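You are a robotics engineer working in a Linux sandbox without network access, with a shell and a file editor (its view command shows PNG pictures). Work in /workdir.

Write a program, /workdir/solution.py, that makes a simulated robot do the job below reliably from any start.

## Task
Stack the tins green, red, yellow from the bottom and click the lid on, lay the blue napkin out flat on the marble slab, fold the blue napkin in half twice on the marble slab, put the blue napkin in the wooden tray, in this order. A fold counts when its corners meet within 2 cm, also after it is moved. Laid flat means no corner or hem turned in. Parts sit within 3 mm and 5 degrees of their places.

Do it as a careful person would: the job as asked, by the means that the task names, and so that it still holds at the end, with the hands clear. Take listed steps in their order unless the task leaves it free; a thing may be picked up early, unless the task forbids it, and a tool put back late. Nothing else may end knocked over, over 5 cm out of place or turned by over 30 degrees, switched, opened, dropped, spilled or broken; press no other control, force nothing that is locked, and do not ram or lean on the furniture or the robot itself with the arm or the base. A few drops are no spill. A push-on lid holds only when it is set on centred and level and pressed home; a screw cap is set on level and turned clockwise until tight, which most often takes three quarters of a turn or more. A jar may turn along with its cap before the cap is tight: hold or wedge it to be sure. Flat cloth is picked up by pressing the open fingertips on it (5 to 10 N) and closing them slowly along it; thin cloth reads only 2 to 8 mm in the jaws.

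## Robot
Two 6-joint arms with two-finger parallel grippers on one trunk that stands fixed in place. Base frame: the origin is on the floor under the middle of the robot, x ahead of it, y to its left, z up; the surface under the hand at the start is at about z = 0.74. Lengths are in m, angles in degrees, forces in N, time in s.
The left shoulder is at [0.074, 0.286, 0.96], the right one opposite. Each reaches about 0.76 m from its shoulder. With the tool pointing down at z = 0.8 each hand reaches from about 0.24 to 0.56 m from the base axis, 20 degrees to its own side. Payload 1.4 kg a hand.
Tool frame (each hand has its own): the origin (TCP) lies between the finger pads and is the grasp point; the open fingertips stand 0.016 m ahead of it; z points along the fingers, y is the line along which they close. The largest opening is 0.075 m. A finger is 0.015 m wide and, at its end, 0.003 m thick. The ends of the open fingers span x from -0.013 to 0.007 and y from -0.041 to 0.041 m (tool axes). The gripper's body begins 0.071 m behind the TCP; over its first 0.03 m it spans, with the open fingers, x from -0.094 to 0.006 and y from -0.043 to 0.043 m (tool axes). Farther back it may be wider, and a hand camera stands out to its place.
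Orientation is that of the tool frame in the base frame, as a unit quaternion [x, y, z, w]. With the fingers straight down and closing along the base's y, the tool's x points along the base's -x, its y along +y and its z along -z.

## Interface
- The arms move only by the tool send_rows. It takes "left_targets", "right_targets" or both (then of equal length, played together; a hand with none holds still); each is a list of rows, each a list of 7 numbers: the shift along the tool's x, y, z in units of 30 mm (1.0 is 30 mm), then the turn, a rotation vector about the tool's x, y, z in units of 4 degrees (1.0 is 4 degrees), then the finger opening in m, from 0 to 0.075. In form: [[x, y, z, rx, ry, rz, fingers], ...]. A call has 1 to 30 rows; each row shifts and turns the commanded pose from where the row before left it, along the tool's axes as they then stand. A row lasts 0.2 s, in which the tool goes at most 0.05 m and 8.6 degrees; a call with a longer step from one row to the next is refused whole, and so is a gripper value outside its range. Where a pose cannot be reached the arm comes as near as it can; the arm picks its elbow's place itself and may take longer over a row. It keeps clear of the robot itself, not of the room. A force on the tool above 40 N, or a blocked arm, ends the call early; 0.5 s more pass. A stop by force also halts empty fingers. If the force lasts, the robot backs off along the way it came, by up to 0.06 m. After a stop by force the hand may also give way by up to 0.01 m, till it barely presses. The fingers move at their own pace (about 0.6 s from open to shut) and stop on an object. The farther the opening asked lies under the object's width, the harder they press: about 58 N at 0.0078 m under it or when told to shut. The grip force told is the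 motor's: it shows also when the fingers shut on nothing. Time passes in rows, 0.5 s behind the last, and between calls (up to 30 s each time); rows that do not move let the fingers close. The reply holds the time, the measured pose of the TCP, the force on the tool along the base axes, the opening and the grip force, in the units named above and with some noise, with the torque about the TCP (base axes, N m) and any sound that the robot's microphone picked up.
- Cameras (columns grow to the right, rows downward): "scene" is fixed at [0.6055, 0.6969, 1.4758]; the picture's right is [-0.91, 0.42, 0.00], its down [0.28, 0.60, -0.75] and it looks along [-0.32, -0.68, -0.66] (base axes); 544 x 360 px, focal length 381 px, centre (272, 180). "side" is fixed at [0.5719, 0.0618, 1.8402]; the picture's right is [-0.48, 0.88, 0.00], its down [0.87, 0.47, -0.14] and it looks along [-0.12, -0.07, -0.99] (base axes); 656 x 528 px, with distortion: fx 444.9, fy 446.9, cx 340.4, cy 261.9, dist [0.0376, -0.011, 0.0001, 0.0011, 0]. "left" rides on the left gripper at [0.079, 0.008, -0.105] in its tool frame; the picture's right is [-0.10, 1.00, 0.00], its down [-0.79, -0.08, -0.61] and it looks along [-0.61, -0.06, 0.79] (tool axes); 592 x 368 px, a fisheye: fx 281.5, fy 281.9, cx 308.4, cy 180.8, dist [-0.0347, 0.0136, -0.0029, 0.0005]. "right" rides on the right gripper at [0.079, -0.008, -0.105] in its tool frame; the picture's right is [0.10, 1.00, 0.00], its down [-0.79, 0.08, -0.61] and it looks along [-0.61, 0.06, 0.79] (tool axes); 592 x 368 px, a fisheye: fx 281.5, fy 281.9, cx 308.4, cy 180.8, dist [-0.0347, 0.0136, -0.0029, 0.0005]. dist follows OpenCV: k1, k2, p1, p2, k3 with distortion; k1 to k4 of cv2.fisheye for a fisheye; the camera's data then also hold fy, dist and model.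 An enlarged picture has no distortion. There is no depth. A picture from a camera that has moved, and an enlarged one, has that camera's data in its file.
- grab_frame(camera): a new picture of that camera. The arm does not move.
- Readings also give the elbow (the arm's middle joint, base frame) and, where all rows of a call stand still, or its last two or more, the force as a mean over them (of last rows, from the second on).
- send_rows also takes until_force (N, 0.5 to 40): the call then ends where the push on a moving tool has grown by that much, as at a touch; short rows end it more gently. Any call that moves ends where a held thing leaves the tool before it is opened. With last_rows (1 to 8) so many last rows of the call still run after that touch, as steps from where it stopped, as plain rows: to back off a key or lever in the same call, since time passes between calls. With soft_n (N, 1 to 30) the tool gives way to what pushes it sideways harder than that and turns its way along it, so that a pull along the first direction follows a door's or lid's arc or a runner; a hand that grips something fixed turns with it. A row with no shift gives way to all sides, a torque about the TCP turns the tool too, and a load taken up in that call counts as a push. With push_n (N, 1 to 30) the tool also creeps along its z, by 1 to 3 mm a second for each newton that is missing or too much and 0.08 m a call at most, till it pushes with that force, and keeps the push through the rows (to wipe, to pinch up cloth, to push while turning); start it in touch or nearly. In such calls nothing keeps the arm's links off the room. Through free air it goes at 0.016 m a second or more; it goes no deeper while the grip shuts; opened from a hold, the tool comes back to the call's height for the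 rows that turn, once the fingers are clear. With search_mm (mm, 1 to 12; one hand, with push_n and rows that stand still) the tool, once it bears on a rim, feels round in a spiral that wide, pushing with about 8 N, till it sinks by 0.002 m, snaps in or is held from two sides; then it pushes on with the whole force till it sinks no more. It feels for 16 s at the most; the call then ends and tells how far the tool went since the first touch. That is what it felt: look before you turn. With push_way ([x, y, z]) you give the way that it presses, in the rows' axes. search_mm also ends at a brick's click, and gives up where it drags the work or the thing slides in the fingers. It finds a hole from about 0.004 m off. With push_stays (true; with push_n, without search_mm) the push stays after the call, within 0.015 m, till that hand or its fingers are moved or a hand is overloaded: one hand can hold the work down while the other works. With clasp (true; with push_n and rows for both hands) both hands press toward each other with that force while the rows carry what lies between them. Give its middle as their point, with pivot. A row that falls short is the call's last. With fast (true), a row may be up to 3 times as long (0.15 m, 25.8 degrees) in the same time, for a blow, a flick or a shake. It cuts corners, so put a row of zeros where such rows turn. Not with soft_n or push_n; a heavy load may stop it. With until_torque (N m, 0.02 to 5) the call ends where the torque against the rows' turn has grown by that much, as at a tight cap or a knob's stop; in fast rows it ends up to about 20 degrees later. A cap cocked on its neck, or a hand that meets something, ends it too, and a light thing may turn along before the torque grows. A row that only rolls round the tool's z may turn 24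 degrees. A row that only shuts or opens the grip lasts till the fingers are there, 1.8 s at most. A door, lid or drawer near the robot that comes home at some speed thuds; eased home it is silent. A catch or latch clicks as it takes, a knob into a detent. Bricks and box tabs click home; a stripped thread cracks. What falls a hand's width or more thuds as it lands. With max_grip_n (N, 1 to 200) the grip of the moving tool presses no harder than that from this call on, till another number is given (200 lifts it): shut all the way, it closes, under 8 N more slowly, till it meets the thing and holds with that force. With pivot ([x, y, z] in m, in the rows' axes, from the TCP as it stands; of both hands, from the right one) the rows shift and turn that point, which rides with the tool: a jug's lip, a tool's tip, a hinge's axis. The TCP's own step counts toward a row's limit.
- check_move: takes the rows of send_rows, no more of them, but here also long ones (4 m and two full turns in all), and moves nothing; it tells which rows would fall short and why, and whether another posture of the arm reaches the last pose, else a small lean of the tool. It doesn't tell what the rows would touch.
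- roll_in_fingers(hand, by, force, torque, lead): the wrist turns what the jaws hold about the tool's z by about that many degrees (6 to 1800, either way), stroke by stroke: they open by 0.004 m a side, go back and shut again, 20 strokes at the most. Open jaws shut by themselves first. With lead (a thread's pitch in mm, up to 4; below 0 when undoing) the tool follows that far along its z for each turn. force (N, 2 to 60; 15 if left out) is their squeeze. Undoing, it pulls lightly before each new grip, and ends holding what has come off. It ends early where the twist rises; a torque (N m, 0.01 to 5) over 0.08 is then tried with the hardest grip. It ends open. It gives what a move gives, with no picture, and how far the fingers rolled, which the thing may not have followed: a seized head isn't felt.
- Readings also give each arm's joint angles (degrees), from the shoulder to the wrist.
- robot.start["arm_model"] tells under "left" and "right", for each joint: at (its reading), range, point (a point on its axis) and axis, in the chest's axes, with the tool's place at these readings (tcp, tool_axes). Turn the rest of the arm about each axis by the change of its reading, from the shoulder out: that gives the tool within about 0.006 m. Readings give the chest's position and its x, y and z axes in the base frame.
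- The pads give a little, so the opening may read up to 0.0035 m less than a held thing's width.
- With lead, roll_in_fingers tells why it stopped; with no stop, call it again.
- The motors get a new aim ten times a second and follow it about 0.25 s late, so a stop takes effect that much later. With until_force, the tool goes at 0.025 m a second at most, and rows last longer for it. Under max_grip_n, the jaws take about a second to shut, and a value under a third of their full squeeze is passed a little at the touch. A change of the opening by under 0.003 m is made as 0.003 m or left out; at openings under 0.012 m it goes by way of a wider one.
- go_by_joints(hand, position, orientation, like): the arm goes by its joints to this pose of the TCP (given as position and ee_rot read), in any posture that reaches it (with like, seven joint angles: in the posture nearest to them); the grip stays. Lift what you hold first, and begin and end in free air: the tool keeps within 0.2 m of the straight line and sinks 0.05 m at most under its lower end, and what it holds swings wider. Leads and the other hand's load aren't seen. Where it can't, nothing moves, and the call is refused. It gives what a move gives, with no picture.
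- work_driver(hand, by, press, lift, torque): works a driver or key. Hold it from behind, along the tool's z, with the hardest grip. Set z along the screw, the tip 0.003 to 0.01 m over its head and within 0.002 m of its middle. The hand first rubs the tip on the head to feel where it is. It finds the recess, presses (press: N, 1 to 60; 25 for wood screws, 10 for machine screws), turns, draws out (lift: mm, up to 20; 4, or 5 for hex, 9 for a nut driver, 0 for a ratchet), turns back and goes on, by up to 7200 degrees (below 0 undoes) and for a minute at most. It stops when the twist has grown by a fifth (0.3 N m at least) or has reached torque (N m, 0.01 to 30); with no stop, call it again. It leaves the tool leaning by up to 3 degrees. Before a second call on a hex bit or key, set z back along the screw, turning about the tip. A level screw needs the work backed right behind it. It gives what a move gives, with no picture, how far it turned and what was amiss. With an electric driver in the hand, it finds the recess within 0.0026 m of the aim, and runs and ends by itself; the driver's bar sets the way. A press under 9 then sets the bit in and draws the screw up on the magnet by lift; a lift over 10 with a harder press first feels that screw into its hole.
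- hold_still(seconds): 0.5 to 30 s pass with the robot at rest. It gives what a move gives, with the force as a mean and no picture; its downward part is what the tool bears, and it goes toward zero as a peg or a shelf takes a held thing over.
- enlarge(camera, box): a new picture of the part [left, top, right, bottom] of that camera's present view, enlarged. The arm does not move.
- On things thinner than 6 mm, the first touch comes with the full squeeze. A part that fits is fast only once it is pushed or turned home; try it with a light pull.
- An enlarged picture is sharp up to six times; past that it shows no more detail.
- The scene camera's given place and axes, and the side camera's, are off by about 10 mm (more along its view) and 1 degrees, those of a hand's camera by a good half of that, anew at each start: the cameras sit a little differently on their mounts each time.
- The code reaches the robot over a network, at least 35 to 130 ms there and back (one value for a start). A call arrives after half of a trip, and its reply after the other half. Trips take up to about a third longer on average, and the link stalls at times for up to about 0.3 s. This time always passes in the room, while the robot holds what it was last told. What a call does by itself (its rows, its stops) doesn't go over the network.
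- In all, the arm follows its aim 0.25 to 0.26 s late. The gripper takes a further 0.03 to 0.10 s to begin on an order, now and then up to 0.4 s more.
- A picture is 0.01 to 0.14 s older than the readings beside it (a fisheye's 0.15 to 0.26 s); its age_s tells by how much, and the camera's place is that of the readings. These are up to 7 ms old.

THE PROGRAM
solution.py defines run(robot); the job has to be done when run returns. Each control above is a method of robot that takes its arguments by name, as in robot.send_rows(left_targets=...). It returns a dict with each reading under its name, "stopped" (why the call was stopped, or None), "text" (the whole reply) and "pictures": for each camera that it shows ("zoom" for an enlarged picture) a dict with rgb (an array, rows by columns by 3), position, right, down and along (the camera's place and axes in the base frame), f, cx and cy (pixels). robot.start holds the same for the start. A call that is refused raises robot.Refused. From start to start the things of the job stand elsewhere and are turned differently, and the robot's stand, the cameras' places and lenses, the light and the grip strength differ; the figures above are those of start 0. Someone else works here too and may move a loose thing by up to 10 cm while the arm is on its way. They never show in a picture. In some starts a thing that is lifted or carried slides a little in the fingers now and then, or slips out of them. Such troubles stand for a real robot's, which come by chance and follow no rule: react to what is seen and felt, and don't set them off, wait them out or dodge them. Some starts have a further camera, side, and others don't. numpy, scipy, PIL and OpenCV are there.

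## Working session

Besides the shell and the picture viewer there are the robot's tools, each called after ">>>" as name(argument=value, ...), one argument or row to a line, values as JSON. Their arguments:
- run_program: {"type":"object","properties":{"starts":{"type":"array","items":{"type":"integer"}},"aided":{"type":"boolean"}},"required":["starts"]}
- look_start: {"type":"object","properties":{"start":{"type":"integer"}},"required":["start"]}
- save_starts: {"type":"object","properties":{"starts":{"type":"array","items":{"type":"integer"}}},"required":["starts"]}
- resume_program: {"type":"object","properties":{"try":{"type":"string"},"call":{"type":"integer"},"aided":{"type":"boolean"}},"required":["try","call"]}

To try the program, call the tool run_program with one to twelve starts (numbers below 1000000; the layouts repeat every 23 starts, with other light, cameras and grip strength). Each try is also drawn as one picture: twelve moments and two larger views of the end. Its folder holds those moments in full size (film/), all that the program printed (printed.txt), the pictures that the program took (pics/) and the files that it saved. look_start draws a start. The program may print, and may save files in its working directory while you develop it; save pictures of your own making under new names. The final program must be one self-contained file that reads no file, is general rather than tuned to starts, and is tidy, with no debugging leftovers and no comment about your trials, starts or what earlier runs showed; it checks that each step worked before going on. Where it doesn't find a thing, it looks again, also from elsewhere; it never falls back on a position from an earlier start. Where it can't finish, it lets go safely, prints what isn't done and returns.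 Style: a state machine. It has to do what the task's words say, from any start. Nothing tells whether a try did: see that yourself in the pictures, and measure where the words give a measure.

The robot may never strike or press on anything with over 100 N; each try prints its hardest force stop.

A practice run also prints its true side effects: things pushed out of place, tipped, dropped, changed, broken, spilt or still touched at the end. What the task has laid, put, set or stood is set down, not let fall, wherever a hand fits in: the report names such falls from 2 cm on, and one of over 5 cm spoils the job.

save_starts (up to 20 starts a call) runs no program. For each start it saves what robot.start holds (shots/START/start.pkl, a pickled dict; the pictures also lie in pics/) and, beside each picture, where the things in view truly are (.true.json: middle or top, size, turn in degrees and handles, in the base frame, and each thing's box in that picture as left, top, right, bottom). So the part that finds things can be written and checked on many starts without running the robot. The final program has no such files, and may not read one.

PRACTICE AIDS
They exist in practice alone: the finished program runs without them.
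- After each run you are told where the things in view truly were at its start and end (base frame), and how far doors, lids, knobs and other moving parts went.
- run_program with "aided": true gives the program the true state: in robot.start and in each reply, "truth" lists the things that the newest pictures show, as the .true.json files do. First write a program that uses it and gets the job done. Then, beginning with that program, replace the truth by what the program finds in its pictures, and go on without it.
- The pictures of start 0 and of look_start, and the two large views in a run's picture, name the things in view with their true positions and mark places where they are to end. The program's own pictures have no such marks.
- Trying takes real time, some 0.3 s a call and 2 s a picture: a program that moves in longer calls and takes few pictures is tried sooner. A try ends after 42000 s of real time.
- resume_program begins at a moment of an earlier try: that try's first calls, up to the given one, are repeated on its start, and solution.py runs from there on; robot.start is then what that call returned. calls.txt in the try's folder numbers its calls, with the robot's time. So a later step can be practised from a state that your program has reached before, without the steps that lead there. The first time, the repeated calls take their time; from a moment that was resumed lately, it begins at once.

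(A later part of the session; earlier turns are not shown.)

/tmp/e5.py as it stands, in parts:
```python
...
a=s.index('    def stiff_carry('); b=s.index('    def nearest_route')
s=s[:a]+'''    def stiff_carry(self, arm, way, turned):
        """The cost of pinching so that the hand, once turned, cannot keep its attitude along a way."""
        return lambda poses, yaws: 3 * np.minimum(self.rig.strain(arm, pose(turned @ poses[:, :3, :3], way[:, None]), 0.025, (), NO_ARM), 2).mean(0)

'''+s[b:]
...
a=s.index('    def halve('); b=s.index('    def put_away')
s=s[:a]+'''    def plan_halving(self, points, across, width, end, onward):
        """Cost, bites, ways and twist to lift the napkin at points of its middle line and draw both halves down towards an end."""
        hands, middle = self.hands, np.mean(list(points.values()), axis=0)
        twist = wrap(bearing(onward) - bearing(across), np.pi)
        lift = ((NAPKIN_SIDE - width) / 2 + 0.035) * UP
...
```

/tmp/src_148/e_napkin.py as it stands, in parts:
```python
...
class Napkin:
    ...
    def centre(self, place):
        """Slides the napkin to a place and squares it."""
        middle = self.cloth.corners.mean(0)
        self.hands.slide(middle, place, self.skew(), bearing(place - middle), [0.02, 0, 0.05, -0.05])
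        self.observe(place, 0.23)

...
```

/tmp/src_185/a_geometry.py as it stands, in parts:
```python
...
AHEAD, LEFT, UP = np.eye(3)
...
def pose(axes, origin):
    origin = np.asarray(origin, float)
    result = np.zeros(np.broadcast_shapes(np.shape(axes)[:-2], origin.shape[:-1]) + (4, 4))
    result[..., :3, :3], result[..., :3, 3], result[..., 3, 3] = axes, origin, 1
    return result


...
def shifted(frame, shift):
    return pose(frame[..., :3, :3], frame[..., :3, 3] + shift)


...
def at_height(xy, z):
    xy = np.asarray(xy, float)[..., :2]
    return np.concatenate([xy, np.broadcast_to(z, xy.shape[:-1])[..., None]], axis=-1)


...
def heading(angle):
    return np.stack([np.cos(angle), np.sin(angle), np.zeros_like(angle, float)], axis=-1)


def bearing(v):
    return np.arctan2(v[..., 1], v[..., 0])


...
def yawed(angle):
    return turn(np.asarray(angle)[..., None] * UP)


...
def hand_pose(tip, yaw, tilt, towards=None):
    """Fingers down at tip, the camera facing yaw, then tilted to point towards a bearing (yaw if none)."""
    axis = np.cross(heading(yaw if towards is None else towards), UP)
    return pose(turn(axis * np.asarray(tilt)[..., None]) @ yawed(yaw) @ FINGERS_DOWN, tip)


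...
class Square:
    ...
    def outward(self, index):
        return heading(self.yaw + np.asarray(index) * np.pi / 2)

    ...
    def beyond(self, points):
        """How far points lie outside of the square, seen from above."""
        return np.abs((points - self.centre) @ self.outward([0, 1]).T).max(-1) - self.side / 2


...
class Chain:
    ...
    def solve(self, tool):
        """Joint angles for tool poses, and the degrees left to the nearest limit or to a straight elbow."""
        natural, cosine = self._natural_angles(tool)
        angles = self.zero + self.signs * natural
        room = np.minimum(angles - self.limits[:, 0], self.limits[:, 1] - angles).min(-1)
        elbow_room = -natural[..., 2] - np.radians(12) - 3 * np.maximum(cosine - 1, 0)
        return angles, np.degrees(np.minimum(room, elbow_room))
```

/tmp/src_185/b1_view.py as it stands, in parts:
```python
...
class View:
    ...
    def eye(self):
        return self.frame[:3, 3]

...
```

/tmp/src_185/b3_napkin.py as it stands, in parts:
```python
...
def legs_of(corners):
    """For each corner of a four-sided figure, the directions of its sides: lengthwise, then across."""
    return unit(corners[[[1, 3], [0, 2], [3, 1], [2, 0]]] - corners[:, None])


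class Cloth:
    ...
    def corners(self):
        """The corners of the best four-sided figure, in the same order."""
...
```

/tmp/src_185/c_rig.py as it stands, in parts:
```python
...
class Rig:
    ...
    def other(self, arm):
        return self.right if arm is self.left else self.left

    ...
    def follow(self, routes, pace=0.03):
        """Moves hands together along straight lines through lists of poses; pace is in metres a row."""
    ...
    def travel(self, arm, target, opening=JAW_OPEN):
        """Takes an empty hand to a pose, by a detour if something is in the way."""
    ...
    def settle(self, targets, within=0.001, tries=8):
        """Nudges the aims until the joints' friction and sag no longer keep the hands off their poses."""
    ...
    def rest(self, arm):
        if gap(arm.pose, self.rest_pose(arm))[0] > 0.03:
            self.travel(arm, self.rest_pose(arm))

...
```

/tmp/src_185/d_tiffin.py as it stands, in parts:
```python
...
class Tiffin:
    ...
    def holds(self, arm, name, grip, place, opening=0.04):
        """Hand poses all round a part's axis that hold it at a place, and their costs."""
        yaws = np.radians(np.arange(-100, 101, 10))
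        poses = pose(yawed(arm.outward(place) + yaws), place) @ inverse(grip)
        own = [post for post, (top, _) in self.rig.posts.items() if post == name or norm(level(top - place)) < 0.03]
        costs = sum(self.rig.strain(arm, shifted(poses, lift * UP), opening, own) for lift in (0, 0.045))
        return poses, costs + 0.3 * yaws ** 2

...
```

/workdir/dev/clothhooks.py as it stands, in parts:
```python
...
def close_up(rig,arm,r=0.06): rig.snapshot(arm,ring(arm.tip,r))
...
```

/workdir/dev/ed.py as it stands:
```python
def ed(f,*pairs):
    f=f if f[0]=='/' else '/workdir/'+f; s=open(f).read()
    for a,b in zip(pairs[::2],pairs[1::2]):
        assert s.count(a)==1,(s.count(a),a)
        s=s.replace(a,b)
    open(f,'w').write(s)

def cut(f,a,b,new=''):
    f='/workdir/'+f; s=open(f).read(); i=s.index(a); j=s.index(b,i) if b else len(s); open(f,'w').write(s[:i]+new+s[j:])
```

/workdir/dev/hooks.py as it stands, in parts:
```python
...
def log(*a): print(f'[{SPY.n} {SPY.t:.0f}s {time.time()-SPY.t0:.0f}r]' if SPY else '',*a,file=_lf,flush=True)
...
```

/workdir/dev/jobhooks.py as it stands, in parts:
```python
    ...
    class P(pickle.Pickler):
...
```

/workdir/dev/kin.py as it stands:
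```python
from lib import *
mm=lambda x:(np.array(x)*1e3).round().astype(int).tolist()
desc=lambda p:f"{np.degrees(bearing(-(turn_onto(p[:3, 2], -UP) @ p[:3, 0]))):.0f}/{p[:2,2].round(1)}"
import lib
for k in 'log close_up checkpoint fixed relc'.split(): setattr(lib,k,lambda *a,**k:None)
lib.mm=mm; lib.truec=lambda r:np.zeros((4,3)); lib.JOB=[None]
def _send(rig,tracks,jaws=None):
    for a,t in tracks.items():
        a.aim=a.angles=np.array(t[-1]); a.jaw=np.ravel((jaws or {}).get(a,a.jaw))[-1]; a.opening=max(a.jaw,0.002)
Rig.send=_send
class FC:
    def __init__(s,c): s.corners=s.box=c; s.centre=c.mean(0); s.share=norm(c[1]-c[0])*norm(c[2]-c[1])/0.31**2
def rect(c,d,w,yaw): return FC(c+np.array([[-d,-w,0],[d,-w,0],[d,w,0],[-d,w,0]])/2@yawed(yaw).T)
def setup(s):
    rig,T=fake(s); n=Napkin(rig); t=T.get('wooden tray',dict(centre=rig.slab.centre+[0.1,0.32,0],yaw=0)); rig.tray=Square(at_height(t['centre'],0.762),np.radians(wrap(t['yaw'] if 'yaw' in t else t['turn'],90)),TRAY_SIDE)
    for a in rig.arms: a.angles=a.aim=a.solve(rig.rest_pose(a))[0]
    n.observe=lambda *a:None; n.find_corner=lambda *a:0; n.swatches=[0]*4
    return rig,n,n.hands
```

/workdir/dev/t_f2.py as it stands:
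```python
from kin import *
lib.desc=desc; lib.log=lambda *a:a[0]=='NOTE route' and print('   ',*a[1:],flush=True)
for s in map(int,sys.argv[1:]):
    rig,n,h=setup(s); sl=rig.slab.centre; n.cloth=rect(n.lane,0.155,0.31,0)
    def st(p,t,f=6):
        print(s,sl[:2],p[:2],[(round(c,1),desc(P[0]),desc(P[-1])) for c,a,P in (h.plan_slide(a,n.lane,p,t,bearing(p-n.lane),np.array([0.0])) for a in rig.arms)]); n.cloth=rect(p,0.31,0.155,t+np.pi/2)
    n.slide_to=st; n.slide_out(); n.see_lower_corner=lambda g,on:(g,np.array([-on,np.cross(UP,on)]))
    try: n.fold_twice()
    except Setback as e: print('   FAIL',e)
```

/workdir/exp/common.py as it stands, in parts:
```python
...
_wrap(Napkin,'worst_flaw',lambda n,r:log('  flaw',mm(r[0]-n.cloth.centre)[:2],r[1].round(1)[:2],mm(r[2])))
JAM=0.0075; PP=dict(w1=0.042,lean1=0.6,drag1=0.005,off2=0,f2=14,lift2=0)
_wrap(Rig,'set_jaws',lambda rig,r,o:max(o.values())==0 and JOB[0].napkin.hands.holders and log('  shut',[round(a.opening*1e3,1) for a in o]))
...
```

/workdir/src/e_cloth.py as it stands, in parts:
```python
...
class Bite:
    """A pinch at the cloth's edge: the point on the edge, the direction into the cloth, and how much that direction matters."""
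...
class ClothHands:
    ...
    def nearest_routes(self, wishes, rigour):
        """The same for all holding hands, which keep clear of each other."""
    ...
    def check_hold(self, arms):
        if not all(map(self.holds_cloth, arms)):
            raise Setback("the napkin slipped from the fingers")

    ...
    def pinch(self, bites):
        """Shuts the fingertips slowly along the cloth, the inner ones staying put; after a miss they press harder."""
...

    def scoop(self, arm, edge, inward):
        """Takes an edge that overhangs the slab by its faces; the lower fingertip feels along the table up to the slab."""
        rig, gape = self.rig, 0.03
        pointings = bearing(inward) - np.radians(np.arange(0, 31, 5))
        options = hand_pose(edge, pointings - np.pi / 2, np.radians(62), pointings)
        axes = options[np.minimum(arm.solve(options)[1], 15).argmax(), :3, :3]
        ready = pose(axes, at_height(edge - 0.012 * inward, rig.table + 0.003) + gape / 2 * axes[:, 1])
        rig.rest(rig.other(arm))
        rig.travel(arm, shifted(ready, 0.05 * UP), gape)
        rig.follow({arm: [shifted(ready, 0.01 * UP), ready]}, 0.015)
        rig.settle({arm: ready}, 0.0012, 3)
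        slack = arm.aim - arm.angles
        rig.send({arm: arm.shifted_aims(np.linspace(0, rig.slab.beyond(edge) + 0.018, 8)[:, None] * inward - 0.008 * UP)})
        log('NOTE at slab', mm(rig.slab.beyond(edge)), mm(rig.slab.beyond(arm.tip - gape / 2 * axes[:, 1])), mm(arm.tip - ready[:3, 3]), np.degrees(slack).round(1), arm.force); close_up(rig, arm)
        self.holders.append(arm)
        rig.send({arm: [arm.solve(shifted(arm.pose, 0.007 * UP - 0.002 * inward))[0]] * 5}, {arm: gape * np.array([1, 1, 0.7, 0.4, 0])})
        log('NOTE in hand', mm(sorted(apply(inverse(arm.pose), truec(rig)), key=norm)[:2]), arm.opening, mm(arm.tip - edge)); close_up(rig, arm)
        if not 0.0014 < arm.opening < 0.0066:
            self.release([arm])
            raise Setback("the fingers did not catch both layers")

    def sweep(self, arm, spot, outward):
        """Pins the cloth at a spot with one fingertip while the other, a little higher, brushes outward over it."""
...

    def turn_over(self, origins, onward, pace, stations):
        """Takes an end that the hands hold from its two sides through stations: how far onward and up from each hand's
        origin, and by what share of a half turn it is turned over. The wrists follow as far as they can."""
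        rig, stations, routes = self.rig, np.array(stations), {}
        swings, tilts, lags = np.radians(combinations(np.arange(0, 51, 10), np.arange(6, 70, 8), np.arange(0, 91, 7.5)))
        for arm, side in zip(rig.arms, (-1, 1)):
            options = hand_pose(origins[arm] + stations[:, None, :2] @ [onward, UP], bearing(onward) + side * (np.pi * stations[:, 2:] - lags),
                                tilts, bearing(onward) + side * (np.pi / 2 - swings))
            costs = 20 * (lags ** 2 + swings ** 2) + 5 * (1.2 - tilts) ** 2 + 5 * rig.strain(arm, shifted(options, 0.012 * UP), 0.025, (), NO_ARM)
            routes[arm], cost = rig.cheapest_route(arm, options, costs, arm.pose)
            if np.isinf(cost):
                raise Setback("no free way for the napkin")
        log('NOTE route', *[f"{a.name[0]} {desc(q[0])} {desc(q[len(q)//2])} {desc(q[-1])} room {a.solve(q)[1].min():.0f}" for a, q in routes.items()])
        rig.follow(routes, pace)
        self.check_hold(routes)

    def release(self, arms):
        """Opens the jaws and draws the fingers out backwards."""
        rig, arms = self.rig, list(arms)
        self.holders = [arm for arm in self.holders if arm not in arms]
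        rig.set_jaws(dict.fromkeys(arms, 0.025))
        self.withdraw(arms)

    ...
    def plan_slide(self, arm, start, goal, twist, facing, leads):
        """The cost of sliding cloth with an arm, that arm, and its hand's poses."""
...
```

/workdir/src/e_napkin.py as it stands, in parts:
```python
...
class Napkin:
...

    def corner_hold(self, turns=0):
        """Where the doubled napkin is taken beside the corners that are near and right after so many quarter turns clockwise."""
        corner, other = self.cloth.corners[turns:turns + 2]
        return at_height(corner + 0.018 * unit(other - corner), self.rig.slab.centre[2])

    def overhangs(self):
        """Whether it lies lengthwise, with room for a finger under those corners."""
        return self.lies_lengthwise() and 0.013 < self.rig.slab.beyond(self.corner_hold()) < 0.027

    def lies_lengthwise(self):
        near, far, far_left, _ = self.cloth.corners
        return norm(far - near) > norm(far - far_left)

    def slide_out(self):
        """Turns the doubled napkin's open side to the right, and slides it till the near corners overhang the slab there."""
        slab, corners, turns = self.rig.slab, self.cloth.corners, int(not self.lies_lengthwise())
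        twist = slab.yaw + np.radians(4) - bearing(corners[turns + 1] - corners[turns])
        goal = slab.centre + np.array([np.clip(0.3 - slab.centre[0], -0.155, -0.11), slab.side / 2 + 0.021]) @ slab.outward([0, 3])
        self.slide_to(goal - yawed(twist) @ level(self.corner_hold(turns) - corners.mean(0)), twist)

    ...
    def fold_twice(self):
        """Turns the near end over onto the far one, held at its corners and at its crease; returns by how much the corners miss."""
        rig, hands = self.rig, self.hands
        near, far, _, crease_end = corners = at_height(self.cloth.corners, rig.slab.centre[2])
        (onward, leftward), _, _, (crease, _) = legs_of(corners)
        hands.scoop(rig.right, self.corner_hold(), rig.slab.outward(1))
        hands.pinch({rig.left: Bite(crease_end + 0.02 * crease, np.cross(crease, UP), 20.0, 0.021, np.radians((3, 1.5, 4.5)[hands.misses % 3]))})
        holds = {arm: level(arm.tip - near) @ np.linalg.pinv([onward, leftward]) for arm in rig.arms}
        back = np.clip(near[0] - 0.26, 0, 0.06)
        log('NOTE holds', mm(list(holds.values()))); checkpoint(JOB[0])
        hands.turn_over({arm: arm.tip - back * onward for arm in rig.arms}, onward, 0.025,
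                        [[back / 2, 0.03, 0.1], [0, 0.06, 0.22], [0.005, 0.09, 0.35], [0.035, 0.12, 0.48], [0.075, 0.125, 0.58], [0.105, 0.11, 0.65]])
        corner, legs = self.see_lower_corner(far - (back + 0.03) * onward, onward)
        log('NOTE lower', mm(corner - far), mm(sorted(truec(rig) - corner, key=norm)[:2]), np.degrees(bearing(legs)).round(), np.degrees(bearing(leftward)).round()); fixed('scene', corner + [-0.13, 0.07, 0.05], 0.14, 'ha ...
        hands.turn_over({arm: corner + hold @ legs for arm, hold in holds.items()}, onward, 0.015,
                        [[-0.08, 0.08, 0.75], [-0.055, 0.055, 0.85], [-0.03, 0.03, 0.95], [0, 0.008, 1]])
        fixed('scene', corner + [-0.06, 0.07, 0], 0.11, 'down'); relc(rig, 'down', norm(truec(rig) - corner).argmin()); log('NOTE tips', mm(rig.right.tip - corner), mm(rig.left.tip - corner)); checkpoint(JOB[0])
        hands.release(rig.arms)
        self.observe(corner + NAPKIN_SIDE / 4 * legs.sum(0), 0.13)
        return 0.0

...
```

```bash
cd /workdir/dev; python3 - <<'E'
from ed import *
cut('src/e_cloth.py','    def turn_over(self, origins','    def release(self, arms):','''    def turn_over(self, origins, slants, onward, pace, stations):
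        """Takes an end, which each hand took at a slant to the onward direction, through stations: how far onward
        and up from each hand's origin, and by what share of a half turn it is turned over."""
        steps, shares, wishes = np.array(stations)[:, :2] @ [onward, UP], np.array(stations)[:, 2], {}
        for arm, side in zip(self.rig.arms, (-np.pi / 2, np.pi / 2)):
            swings = (side - slants[arm]) * np.cos(np.pi * shares)
            tilts = 0.7 + (abs(slants[arm]) - 0.7) * np.sin(np.pi * shares)
            wishes[arm] = hand_pose(origins[arm] + steps, bearing(onward) + side + slants[arm] * np.cos(np.pi * shares),
                                    tilts, bearing(onward) + side - swings)
        routes = self.nearest_routes(wishes, 10)
        log('NOTE route', *[f"{a.name[0]} {desc(a.pose)} > {desc(q[0])} {desc(q[len(q)//2])} {desc(q[-1])} room {a.solve(q)[1].min():.0f}" for a, q in sorted(routes.items(), key=lambda x: x[0].name)])
        self.rig.follow(routes, pace)
        self.check_hold(routes)

''')
cut('src/e_cloth.py','    def scoop(self, arm','        self.holders.append(arm)','''    def scoop(self, arm, corner, legs):
        """Takes a corner that overhangs the slab by its faces, as far from the side as the wrist allows; returns that slant."""
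        rig, gape, slants = self.rig, 0.03, np.radians(np.arange(60, 0, -3))
        pointings = bearing(legs[0]) + slants
        tip = at_height(corner + [0.018, 0.014] @ legs, rig.table)
        options = hand_pose(tip, pointings + np.pi / 2, np.radians(62), pointings) @ pose(np.eye(3), -gape / 2 * LEFT)
        best = np.minimum(arm.solve(shifted(options, -0.04 * heading(pointings)))[1], 6).argmax()
        under = options[best]
        ready = shifted(under, 0.003 * UP - 0.04 * heading(pointings[best]))
        rig.rest(rig.other(arm))
        rig.travel(arm, shifted(ready, 0.05 * UP), gape)
        rig.follow({arm: [shifted(ready, 0.01 * UP), ready]}, 0.015)
        rig.settle({arm: ready}, 0.0012, 3)
        rig.follow({arm: [shifted(ready, -0.009 * UP), shifted(under, -0.006 * UP)]}, 0.006)
        log('NOTE under', mm(rig.slab.beyond(corner)), mm(arm.tip - under[:3, 3]), arm.force); close_up(rig, arm)
''')
ed('src/e_cloth.py','shifted(arm.pose, 0.007 * UP - 0.002 * inward)','shifted(under, 0.006 * UP)','mm(arm.tip - edge)','mm(arm.tip - corner)','''did not catch both layers")
''','''did not catch both layers")
        return slants[best]
''')
ed('src/e_napkin.py','''        hands.scoop(rig.right, self.corner_hold(), rig.slab.outward(1))
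        hands.pinch({rig.left: Bite(crease_end + 0.02 * crease, np.cross(crease, UP), 20.0, 0.021, np.radians((3, 1.5, 4.5)[hands.misses % 3]))})
''','''        slants = {rig.right: hands.scoop(rig.right, near, legs_of(corners)[0]), rig.left: max(rig.left.outward(crease_end) - 0.42, -PP['slant'])}
        inward = yawed(slants[rig.left]) @ crease
        hands.pinch({rig.left: Bite(crease_end + PP['a'] * crease - PP['b'] * leftward - 0.03 * inward, inward, 20.0, 0.03, np.radians((3, 1.5, 4.5)[hands.misses % 3]))})
''','for arm in rig.arms}, onward, 0.025','for arm in rig.arms}, slants, onward, 0.025','in holds.items()}, onward','in holds.items()}, slants, onward')
cut('src/e_napkin.py','    def corner_hold(self','    def lies_lengthwise','''    def overhangs(self):
        """Whether the doubled napkin lies lengthwise, with room for a finger under its near corners."""
        return self.lies_lengthwise() and 0.023 < self.rig.slab.beyond(self.cloth.corners[0]) < 0.038

''')
ed('src/e_napkin.py','np.clip(0.3 - slab.centre[0], -0.155, -0.11), slab.side / 2 + 0.021','np.clip(0.29 - slab.centre[0], -0.17, -0.12), slab.side / 2 + 0.032','self.corner_hold(turns)','corners[turns]','np.radians(4) - bearing','np.radians(7) - bearing')
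ed('exp/common.py','PP=dict(w1=0.042,lean1=0.6,drag1=0.005,off2=0,f2=14,lift2=0)','PP=dict(slant=0.9,a=0.021,b=0.021)')
ed('dev/kin.py','lib.mm=mm;','lib.PP=dict(slant=0.9,a=0.021,b=0.021); lib.mm=mm;')
ed('dev/t_f2.py',"print(s,sl[:2],p[:2],[(round(c,1),desc(P[0]),desc(P[-1])) for c,a,P in (h.plan_slide(a,n.lane,p,t,bearing(p-n.lane),np.array([0.0])) for a in rig.arms)]);","print(s,sl[:2],p[:2]);")
E
(python3 t_f2.py 0 1 4 5 7 9 > /tmp/a.txt 2>&1 & python3 t_f2.py 15 11 13 16 17 18 > /tmp/b.txt 2>&1; wait); cat /tmp/a.txt /tmp/b.txt
```

```text
0 [ 0.46 -0.06] [ 0.4344 -0.1812]
   FAIL the right arm cannot follow its way
1 [ 0.41 -0.01] [ 0.4344 -0.1312]
   FAIL the right arm cannot follow its way
4 [0.36 0.14] [0.3844 0.0188]
    l 45/[-0.1 -0.2] > -73/[ 0.1 -0. ] -81/[-0.  -0.7] -65/[ 0.  -0.7] room 41 r 118/[0.8 0.4] > 97/[0.3 0.7] 110/[0.3 0.5] 92/[0.2 0.4] room 11
    l -65/[ 0.  -0.7] > -41/[ 0.  -0.7] -28/[-0.  -0.5] -21/[ 0.1 -0.5] room 49 r 92/[0.2 0.4] > 86/[0.3 0.2] 77/[0.1 0.3] 76/[0.  0.3] room 34
5 [0.41 0.19] [0.4344 0.0688]
    l 45/[-0.  -0.1] > -72/[-0.1 -0.2] -74/[-0.1 -0.8] -65/[ 0.  -0.7] room 33 r 121/[0.8 0.5] > 118/[0.4 0.5] 101/[0.2 0.4] 91/[0.2 0.5] room 30
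    l -65/[ 0.  -0.7] > -48/[-0.  -0.7] -28/[-0.  -0.5] -21/[ 0.1 -0.5] room 43 r 91/[0.2 0.5] > 86/[0.3 0.3] 76/[0.3 0.2] 75/[0.3 0.2] room 31
7 [0.46 0.29] [0.4344 0.1688]
    l 54/[ 0.1 -0. ] > -64/[0.2 0.2] -85/[ 0.1 -0.4] -61/[ 0.1 -0.6] room 36 r 148/[0.5 0.7] > 155/[0.2 0.8] 106/[0.1 0.8] 84/[0.  0.8] room 30
    l -61/[ 0.1 -0.6] > -58/[ 0.  -0.4] -40/[-0.1 -0.3] -39/[-0.1 -0.3] room 29 r 84/[0.  0.8] > 58/[0.1 0.7] 32/[0.1 0.6] 23/[0.2 0.6] room 18
9 [ 0.36 -0.06] [ 0.3844 -0.1812]
   FAIL the right arm cannot follow its way
15 [0.41 0.29] [0.4344 0.1688]
    l 54/[ 0.1 -0. ] > -64/[0.2 0.2] -85/[ 0.1 -0.4] -61/[ 0.1 -0.6] room 37 r 148/[0.5 0.7] > 155/[0.2 0.8] 106/[0.1 0.8] 84/[0.  0.8] room 30
    l -61/[ 0.1 -0.6] > -58/[ 0.  -0.4] -40/[-0.1 -0.3] -39/[-0.1 -0.3] room 29 r 84/[0.  0.8] > 58/[0.1 0.7] 32/[0.1 0.6] 23/[0.2 0.6] room 18
11 [0.36 0.24] [0.3844 0.1188]
    l 45/[-0.1 -0.2] > -73/[ 0.1 -0. ] -86/[ 0.1 -0.6] -58/[ 0.1 -0.7] room 31 r 133/[0.6 0.6] > 113/[0.1 0.8] 104/[0.1 0.6] 88/[0.1 0.6] room 28
    l -58/[ 0.1 -0.7] > -41/[ 0.  -0.7] -23/[-0.1 -0.5] -23/[-0.1 -0.5] room 34 r 88/[0.1 0.6] > 78/[0.2 0.4] 58/[0.  0.5] 50/[0.1 0.5] room 25
13 [0.46 0.04] [ 0.4344 -0.0812]
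    l 45/[-0.1 -0.2] > -82/[-0.3 -0.5] -70/[-0.3 -0.7] -60/[-0.1 -0.8] room 35 r 100/[0.9 0.2] > 87/[0.7 0.1] 98/[0.4 0.1] 97/[0.4 0.1] room 14
    l -60/[-0.1 -0.8] > -44/[-0.2 -0.8] -26/[-0.1 -0.7] -19/[-0.  -0.7] room 32 r 97/[0.4 0.1] > 96/[0.2 0.1] 94/[0.1 0. ] 94/[-0.   0.1] room 31
16 [ 0.51 -0.01] [ 0.4844 -0.1312]
   FAIL the right arm cannot follow its way
17 [ 0.51 -0.11] [ 0.4844 -0.2312]
   FAIL the right arm cannot follow its way
18 [0.36 0.04] [ 0.3844 -0.0812]
    l 46/[-0.1 -0.2] > -99/[-0.3 -0.7] -87/[-0.1 -0.8] -64/[ 0.1 -0.8] room 45 r 100/[0.9 0.2] > 93/[0.3 0.1] 98/[0.2 0.1] 96/[0.1 0.1] room 29
    l -64/[ 0.1 -0.8] > -45/[ 0.1 -0.8] -19/[-0.  -0.7] -19/[-0.  -0.7] room 43 r 96/[0.1 0.1] > 96/[-0.   0.1] 94/[0.1 0. ] 94/[-0.   0.1] room 35
```

```bash
cd /workdir && wc -l src/*.py && cat src/e_cloth.py
```

```text
   243 src/a_geometry.py
   180 src/b1_view.py
   127 src/b2_tiffin.py
   145 src/b3_napkin.py
   463 src/c_rig.py
   269 src/d_tiffin.py
   284 src/e_cloth.py
   355 src/e_napkin.py
   149 src/f_job.py
  2215 total


# ---------------------------------------------------------------- handling cloth

@dataclass
class Bite:
    """A pinch at the cloth's edge: the point on the edge, the direction into the cloth, and how much that direction matters."""
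    edge: np.ndarray
    inward: np.ndarray
    keenness: float = 3.0
    depth: float = 0.028
    dip: float = np.radians(2)
    later: callable = lambda poses, yaws: 0

    @classmethod
    def astride(cls, point, across, width, keenness=30.0):
        """A pinch with both fingertips on the cloth, which raises a ridge through a point."""
        return cls(point - (width / 2 - 0.01) * across, across, keenness, width - 0.01, 0.0)

    @property
    def width(self):
        return self.depth + 0.01

    @property
    def middle(self):
        return self.edge + (self.depth - self.width / 2) * self.inward


def drape(start, end, curve=1.25):
    """Points from a high start to a low end along which hanging cloth is laid out without slack."""
    heights = np.linspace(1, 0, 7)[:, None]
    return end + level(start - end) * heights ** curve + (start - end) * UP * heights


class ClothHands:
    """Pinching cloth up, carrying it and letting it go, with one hand or both."""

    def __init__(self, rig):
        self.rig = rig
        self.holders, self.misses = [], 0

    # ------------------------------------------------------------ planning

    def pinch_options(self, arm, bite, other_balls):
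        """The cheapest hand poses for a bite, the outer fingertip a little the lower, and their costs."""
        rolls, tilts = np.radians(combinations(np.arange(-112.5, 113, 7.5), np.arange(-42, 46, 6)))
        yaws = arm.outward(bite.middle) + rolls + wrap(bearing(bite.inward) - arm.outward(bite.middle), np.radians(7.5))
        fingertips = bite.middle + np.array([-1, 1])[:, None, None] * bite.width / 2 * heading(yaws + np.pi / 2)
        surfaces = self.rig.on_surface(np.concatenate([fingertips + offset for offset in ring(0, 0.012, 4)]))[..., 2]
        lowest_edge = np.clip(0.05 * tilts, -0.008, 0.006)[:, None] * AHEAD
        middles = at_height(fingertips.mean(0), surfaces.max(0) + bite.width / 2 * np.sin(bite.dip))
        poses = hand_pose(middles, yaws, tilts) @ pose(np.eye(3), -lowest_edge)
        poses[:, :3, :3] = turn(bite.dip * np.cross(bite.inward, UP)) @ poses[:, :3, :3]
        askew = wrap(yaws + np.pi / 2 - bearing(bite.inward), np.pi)
        costs = (sum(self.rig.strain(arm, shifted(poses, lift * UP), 0.04, other_balls=other_balls) for lift in (0, 0.035))
                 + bite.keenness * askew ** 2 + bite.later(poses, yaws) + tilts ** 2 + 0.02 * rolls ** 2 + 200 * np.ptp(surfaces, axis=0))
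        cheapest = np.argsort(costs)[:100]
        return poses[cheapest], costs[cheapest]

    def plan_pinches(self, bites):
        """A pose for each hand's bite, and their cost."""
        other_balls = NO_ARM if len(bites) == 2 else None
        poses, costs = zip(*(self.pinch_options(arm, bite, other_balls) for arm, bite in bites.items()))
        total = costs[0]
        if len(bites) == 2:
            first, second = (arm.balls(arm.solve(options)[0], 0.04) for arm, options in zip(bites, poses))
            apart = arms_apart(first[:, None], second)
            total = costs[0][:, None] + costs[1] + np.where(apart > 0.012, np.maximum(1 - apart / 0.04, 0), np.inf)
        picks = np.unravel_index(total.argmin(), total.shape)
        return {arm: options[pick] for arm, options, pick in zip(bites, poses, picks)}, total.min()

    @staticmethod
    def overturn(arm, goal, twist):
        """The cost of pinching so that the wrist is overturned once it has made a twist on its way to a goal."""
        return lambda poses, yaws: 3 * np.maximum(np.abs(yaws + twist - arm.outward(goal)) - 1.85, 0) ** 2

    def stiff_carry(self, arm, way, turned):
        """The cost of pinching so that the hand, once turned, cannot keep its attitude along a way."""
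        return lambda poses, yaws: 3 * np.minimum(self.rig.strain(arm, pose(turned @ poses[:, :3, :3], way[:, None]), 0.025, (), NO_ARM), 2).mean(0)

    def nearest_route(self, arm, wishes, other_balls=None, rigour=5):
        """Hand poses at the wished places; where reach and room demand it they lean about the held edge, or else wring it."""
        steps = np.array([-75, -58, -42, -28, -16, -7, 0, 7, 16, 28, 42, 58, 75])
        rolls, slants, leans = np.radians(combinations(steps[1:-1], steps, np.arange(-78, 79, 13)))
        closing = wishes[:, None, :3, 1]
        turns = yawed(rolls) @ turn(leans[:, None] * unit(np.cross(UP, closing))) @ turn(slants[:, None] * closing)
        options = pose(turns @ wishes[:, None, :3, :3], wishes[:, None, :3, 3])
        late = 8 * np.linspace(0, 1, len(wishes))[:, None] ** 8
        costs = (0.5 + late) * leans ** 2 + (rigour + late) * (rolls ** 2 + slants ** 2) + 100 * (arm.chain.solve(options)[1] < 0)
        kept = np.arange(len(wishes))[:, None], np.argsort(costs)[:, :600]
        costs = costs[kept] + 3 * self.rig.strain(arm, options[kept], 0.025, other_balls=other_balls)
        return self.rig.cheapest_route(arm, options[kept], costs, arm.pose)

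    def nearest_routes(self, wishes, rigour):
        """The same for all holding hands, which keep clear of each other."""
        plans = []
        for order in itertools.permutations(wishes):
            routes, total, balls = {}, 0.0, None if len(wishes) == 1 else NO_ARM
            for arm in order:
                routes[arm], cost = self.nearest_route(arm, wishes[arm], balls, rigour)
                total, balls = total + cost, arm.balls(arm.solve(routes[arm])[0], 0.025)[:, None]
            plans.append((routes, total))
        routes, total = min(plans, key=lambda plan: plan[1])
        if np.isinf(total):
            raise Setback("no free way for the napkin")
        return routes

    def plan_carry(self, ways, twist, lean, rigour):
        """Routes through each hand's points; the hands turn by twist and end leaning into the last leg."""
        ways = {arm: np.array([arm.tip, *way]) for arm, way in ways.items()}
        legs = np.diff(list(ways.values()), axis=1)
        counts = np.ceil(norm(legs).max(0) / 0.044).astype(int)
        shares = np.linspace(0, 1, counts.sum() + 1)[1:]
        lean_axis = np.cross(UP, unit(level(legs[:, -1].sum(0))))
        turns = turn(lean * shares[:, None] ** 2 * lean_axis) @ yawed(twist * np.minimum(2 * shares, 1))
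        wishes = {arm: pose(turns @ arm.pose[:3, :3],
                            np.concatenate([np.linspace(a, b, n + 1)[1:] for a, b, n in zip(way, way[1:], counts)]))
                  for arm, way in ways.items()}
        return self.nearest_routes(wishes, rigour)

    # ------------------------------------------------------------ doing

    @staticmethod
    def holds_cloth(arm):
        return 0.0008 < arm.opening < 0.02

    def check_hold(self, arms):
        if not all(map(self.holds_cloth, arms)):
            raise Setback("the napkin slipped from the fingers")

    def touch(self, bites, force):
        """Presses each hand's fingertips on the cloth at its bite."""
        rig = self.rig
        for other in map(rig.other, reversed(bites)):
            if other not in self.holders:
                rig.rest(other)
        poses, cost = self.plan_pinches(bites)
        if np.isinf(cost):
            raise Setback("the napkin cannot be reached there")
        for arm, target in poses.items():
            rig.travel(arm, shifted(target, 0.035 * UP - 0.025 * target[:3, 2]), bites[arm].width)
        over = {arm: shifted(target, 0.007 * UP) for arm, target in poses.items()}
        rig.follow({arm: [shifted(target, 0.025 * UP), target] for arm, target in over.items()}, 0.015)
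        rig.settle(over, 0.0012, 3)
        rig.press(dict.fromkeys(bites, -force * UP), 2, 0.006)

    def pinch(self, bites):
        """Shuts the fingertips slowly along the cloth, the inner ones staying put; after a miss they press harder."""
        rig = self.rig
        self.touch(bites, 6 + 2 * (self.misses % 3))
        self.holders += bites
        rig.press({arm: 1.5 * bite.inward for arm, bite in bites.items()}, 1)
        shut = np.r_[np.linspace(0, 0.65, 7)[1:], 1]
        try:
            rig.send({arm: arm.shifted_aims(shut[:, None] * bite.width / 2 * bite.inward) for arm, bite in bites.items()},
                     {arm: (1 - shut) * bite.width for arm, bite in bites.items()})
        except Setback:
            rig.set_jaws(dict.fromkeys(bites, 0.0))
        self.misses = 0 if all(map(self.holds_cloth, bites)) else self.misses + 1
        if self.misses:
            self.release(bites)
            raise Setback("the cloth did not come up between the fingers")

    def gather(self, bites, force, lift=0.0):
        """Raises a ridge between the fingertips and shuts them on it, lifted by so much; a ridge that bunches is spread again."""
        rig = self.rig
        self.touch(bites, force)
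        pressed = {arm: [arm.aim] * 5 for arm in bites}
        openings = {arm: bite.width * np.linspace(1, 0.3, 6) for arm, bite in bites.items()}
        self.holders += bites
        rig.send(pressed, {arm: openings[arm][1:] for arm in bites})
        if lift:
            rig.send({arm: [arm.solve(shifted(arm.pose, lift * UP))[0]] * 2 for arm in bites})
        rig.set_jaws(dict.fromkeys(bites, 0.0))
        if not all(self.holds_cloth(arm) and arm.opening < 0.0066 for arm in bites):
            self.holders = []
            rig.set_jaws({arm: openings[arm][-1] for arm in bites})
            rig.send(pressed, {arm: openings[arm][-2::-1] for arm in bites})
            self.withdraw(bites)
            raise Setback("the cloth did not come up in a clean ridge")

    def scoop(self, arm, corner, legs):
        """Takes a corner that overhangs the slab by its faces, as far from the side as the wrist allows; returns that slant."""
        rig, gape, slants = self.rig, 0.03, np.radians(np.arange(60, 0, -3))
        pointings = bearing(legs[0]) + slants
        tip = at_height(corner + [0.018, 0.014] @ legs, rig.table)
        options = hand_pose(tip, pointings + np.pi / 2, np.radians(62), pointings) @ pose(np.eye(3), -gape / 2 * LEFT)
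        best = np.minimum(arm.solve(shifted(options, -0.04 * heading(pointings)))[1], 6).argmax()
        under = options[best]
        ready = shifted(under, 0.003 * UP - 0.04 * heading(pointings[best]))
        rig.rest(rig.other(arm))
        rig.travel(arm, shifted(ready, 0.05 * UP), gape)
        rig.follow({arm: [shifted(ready, 0.01 * UP), ready]}, 0.015)
        rig.settle({arm: ready}, 0.0012, 3)
        rig.follow({arm: [shifted(ready, -0.009 * UP), shifted(under, -0.006 * UP)]}, 0.006)
        log('NOTE under', mm(rig.slab.beyond(corner)), mm(arm.tip - under[:3, 3]), arm.force); close_up(rig, arm)
        self.holders.append(arm)
        rig.send({arm: [arm.solve(shifted(under, 0.006 * UP))[0]] * 5}, {arm: gape * np.array([1, 1, 0.7, 0.4, 0])})
        log('NOTE in hand', mm(sorted(apply(inverse(arm.pose), truec(rig)), key=norm)[:2]), arm.opening, mm(arm.tip - corner)); close_up(rig, arm)
        if not 0.0014 < arm.opening < 0.0066:
            self.release([arm])
            raise Setback("the fingers did not catch both layers")
        return slants[best]

    def sweep(self, arm, spot, outward):
        """Pins the cloth at a spot with one fingertip while the other, a little higher, brushes outward over it."""
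        bite = Bite(spot, -outward, 10.0, 0.004, np.radians(-2))
        openings = np.linspace(bite.width, JAW_OPEN, 10)[1:]
        self.touch({arm: bite}, 4)
        self.rig.send({arm: arm.shifted_aims(0.6 * (openings - bite.width)[:, None] * outward)}, {arm: openings})
        self.withdraw([arm])

    def carry(self, ways, twist=0.0, lean=0.0, pace=0.03, rigour=5):
        """Takes the holding hands through their points, pausing at the top."""
        routes = self.plan_carry(ways, twist, lean, rigour)
        heights = np.mean(list(routes.values()), axis=0)[:, 2, 3]
        stops = sorted({0, 1 + heights.argmax(), len(heights)})
        for first, last in zip(stops, stops[1:]):
            self.rig.follow({arm: route[first:last] for arm, route in routes.items()}, pace)
            self.check_hold(ways)

    def turn_over(self, origins, slants, onward, pace, stations):
        """Takes an end, which each hand took at a slant to the onward direction, through stations: how far onward
        and up from each hand's origin, and by what share of a half turn it is turned over."""
        steps, shares, wishes = np.array(stations)[:, :2] @ [onward, UP], np.array(stations)[:, 2], {}
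        for arm, side in zip(self.rig.arms, (-np.pi / 2, np.pi / 2)):
            swings = (side - slants[arm]) * np.cos(np.pi * shares)
            tilts = 0.7 + (abs(slants[arm]) - 0.7) * np.sin(np.pi * shares)
            wishes[arm] = hand_pose(origins[arm] + steps, bearing(onward) + side + slants[arm] * np.cos(np.pi * shares),
                                    tilts, bearing(onward) + side - swings)
        routes = self.nearest_routes(wishes, 10)
        log('NOTE route', *[f"{a.name[0]} {desc(a.pose)} > {desc(q[0])} {desc(q[len(q)//2])} {desc(q[-1])} room {a.solve(q)[1].min():.0f}" for a, q in sorted(routes.items(), key=lambda x: x[0].name)])
        self.rig.follow(routes, pace)
        self.check_hold(routes)

    def release(self, arms):
        """Opens the jaws and draws the fingers out backwards."""
        rig, arms = self.rig, list(arms)
        self.holders = [arm for arm in self.holders if arm not in arms]
        rig.set_jaws(dict.fromkeys(arms, 0.025))
        self.withdraw(arms)

    def withdraw(self, arms):
        steps = np.array([[0, 0.002], [0.012, 0.002], [0.024, 0.002], [0.035, 0.004], [0.04, 0.015], [0.04, 0.035]])
        self.rig.follow({arm: self.nearest_route(arm, shifted(arm.pose, steps @ [-arm.pose[:3, 2], UP]))[0]
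                         for arm in arms}, 0.014)

    def plan_slide(self, arm, start, goal, twist, facing, leads):
        """The cost of sliding cloth with an arm, that arm, and its hand's poses."""
        rig, best_lead = self.rig, leads[0]
        yaws, tilts, leads = combinations(facing + np.radians(np.arange(0, 360, 15)), np.radians(np.arange(-40, 41, 10)), leads)
        shares = np.linspace(0, 1, int(max(norm(goal - start) / 0.014, abs(twist) / 0.08)) + 4)[:, None]
        chords = shares * np.sinc(shares * twist / 2 / np.pi) / np.sinc(twist / 2 / np.pi)
        middles = start + chords[..., None] * (yawed((shares - 1) * twist / 2) @ (goal - start))
        tips = middles + leads[:, None] * heading(facing + shares * twist)
        floor = rig.on_surface(goal)[2]
        poses = hand_pose(at_height(tips, floor + 0.006), yaws + shares * twist, tilts)
        stations = poses[np.linspace(0, len(poses) - 1, 5).astype(int)]
        costs = (sum(rig.strain(arm, shifted(stations, lift * UP), JAW_OPEN, (), NO_ARM).sum(0) for lift in (0, 0.035))
                 + 2 * wrap(yaws - facing, np.pi) ** 2 + tilts ** 2 + 30 * np.abs(leads - best_lead)
                 + 10 * (rig.on_surface(tips + ring(0, 0.015, 4)[:, None, None])[..., 2] != floor).any(1).mean(0))
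        return costs.min(), arm, poses[:, costs.argmin()]

    def slide(self, start, goal, twist, facing, leads, force=6):
        """Moves flat cloth like a sheet, its middle from start to goal, under open fingertips that face a bearing.

        They press at one of the leads ahead of its middle, the first if they can.
        """
        rig = self.rig
        cost, arm, poses = min((self.plan_slide(arm, start, goal, twist, facing, leads) for arm in rig.arms), key=lambda plan: plan[0])
        if np.isinf(cost):
            raise Setback("the napkin cannot be slid there")
        rig.rest(rig.other(arm))
        rig.travel(arm, shifted(poses[0], 0.035 * UP))
        rig.go(arm, poses[0], 0.015)
        rig.settle({arm: poses[0]}, 0.0015, 2)
        rig.press({arm: -force * UP}, 3)
        angles, touched = arm.solve(poses)[0], arm.tip
        track = angles + arm.chain.torques(angles, poses[:, :3, 3], -force * UP) / JOINT_STIFFNESS
        rig.send({arm: track[1:] - track[0] + arm.aim})
        lag = level(poses[-1, :3, 3] - poses[0, :3, 3] + touched - arm.tip)
        rig.swing({arm: arm.aim + arm.solve(shifted(poses[-1], lag))[0] - angles[-1]}, 0.012)
        rig.swing({arm: arm.solve(shifted(arm.pose, 0.002 * UP))[0]}, 0.015)
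        rig.go(arm, shifted(poses[-1], 0.035 * UP), 0.015)
```

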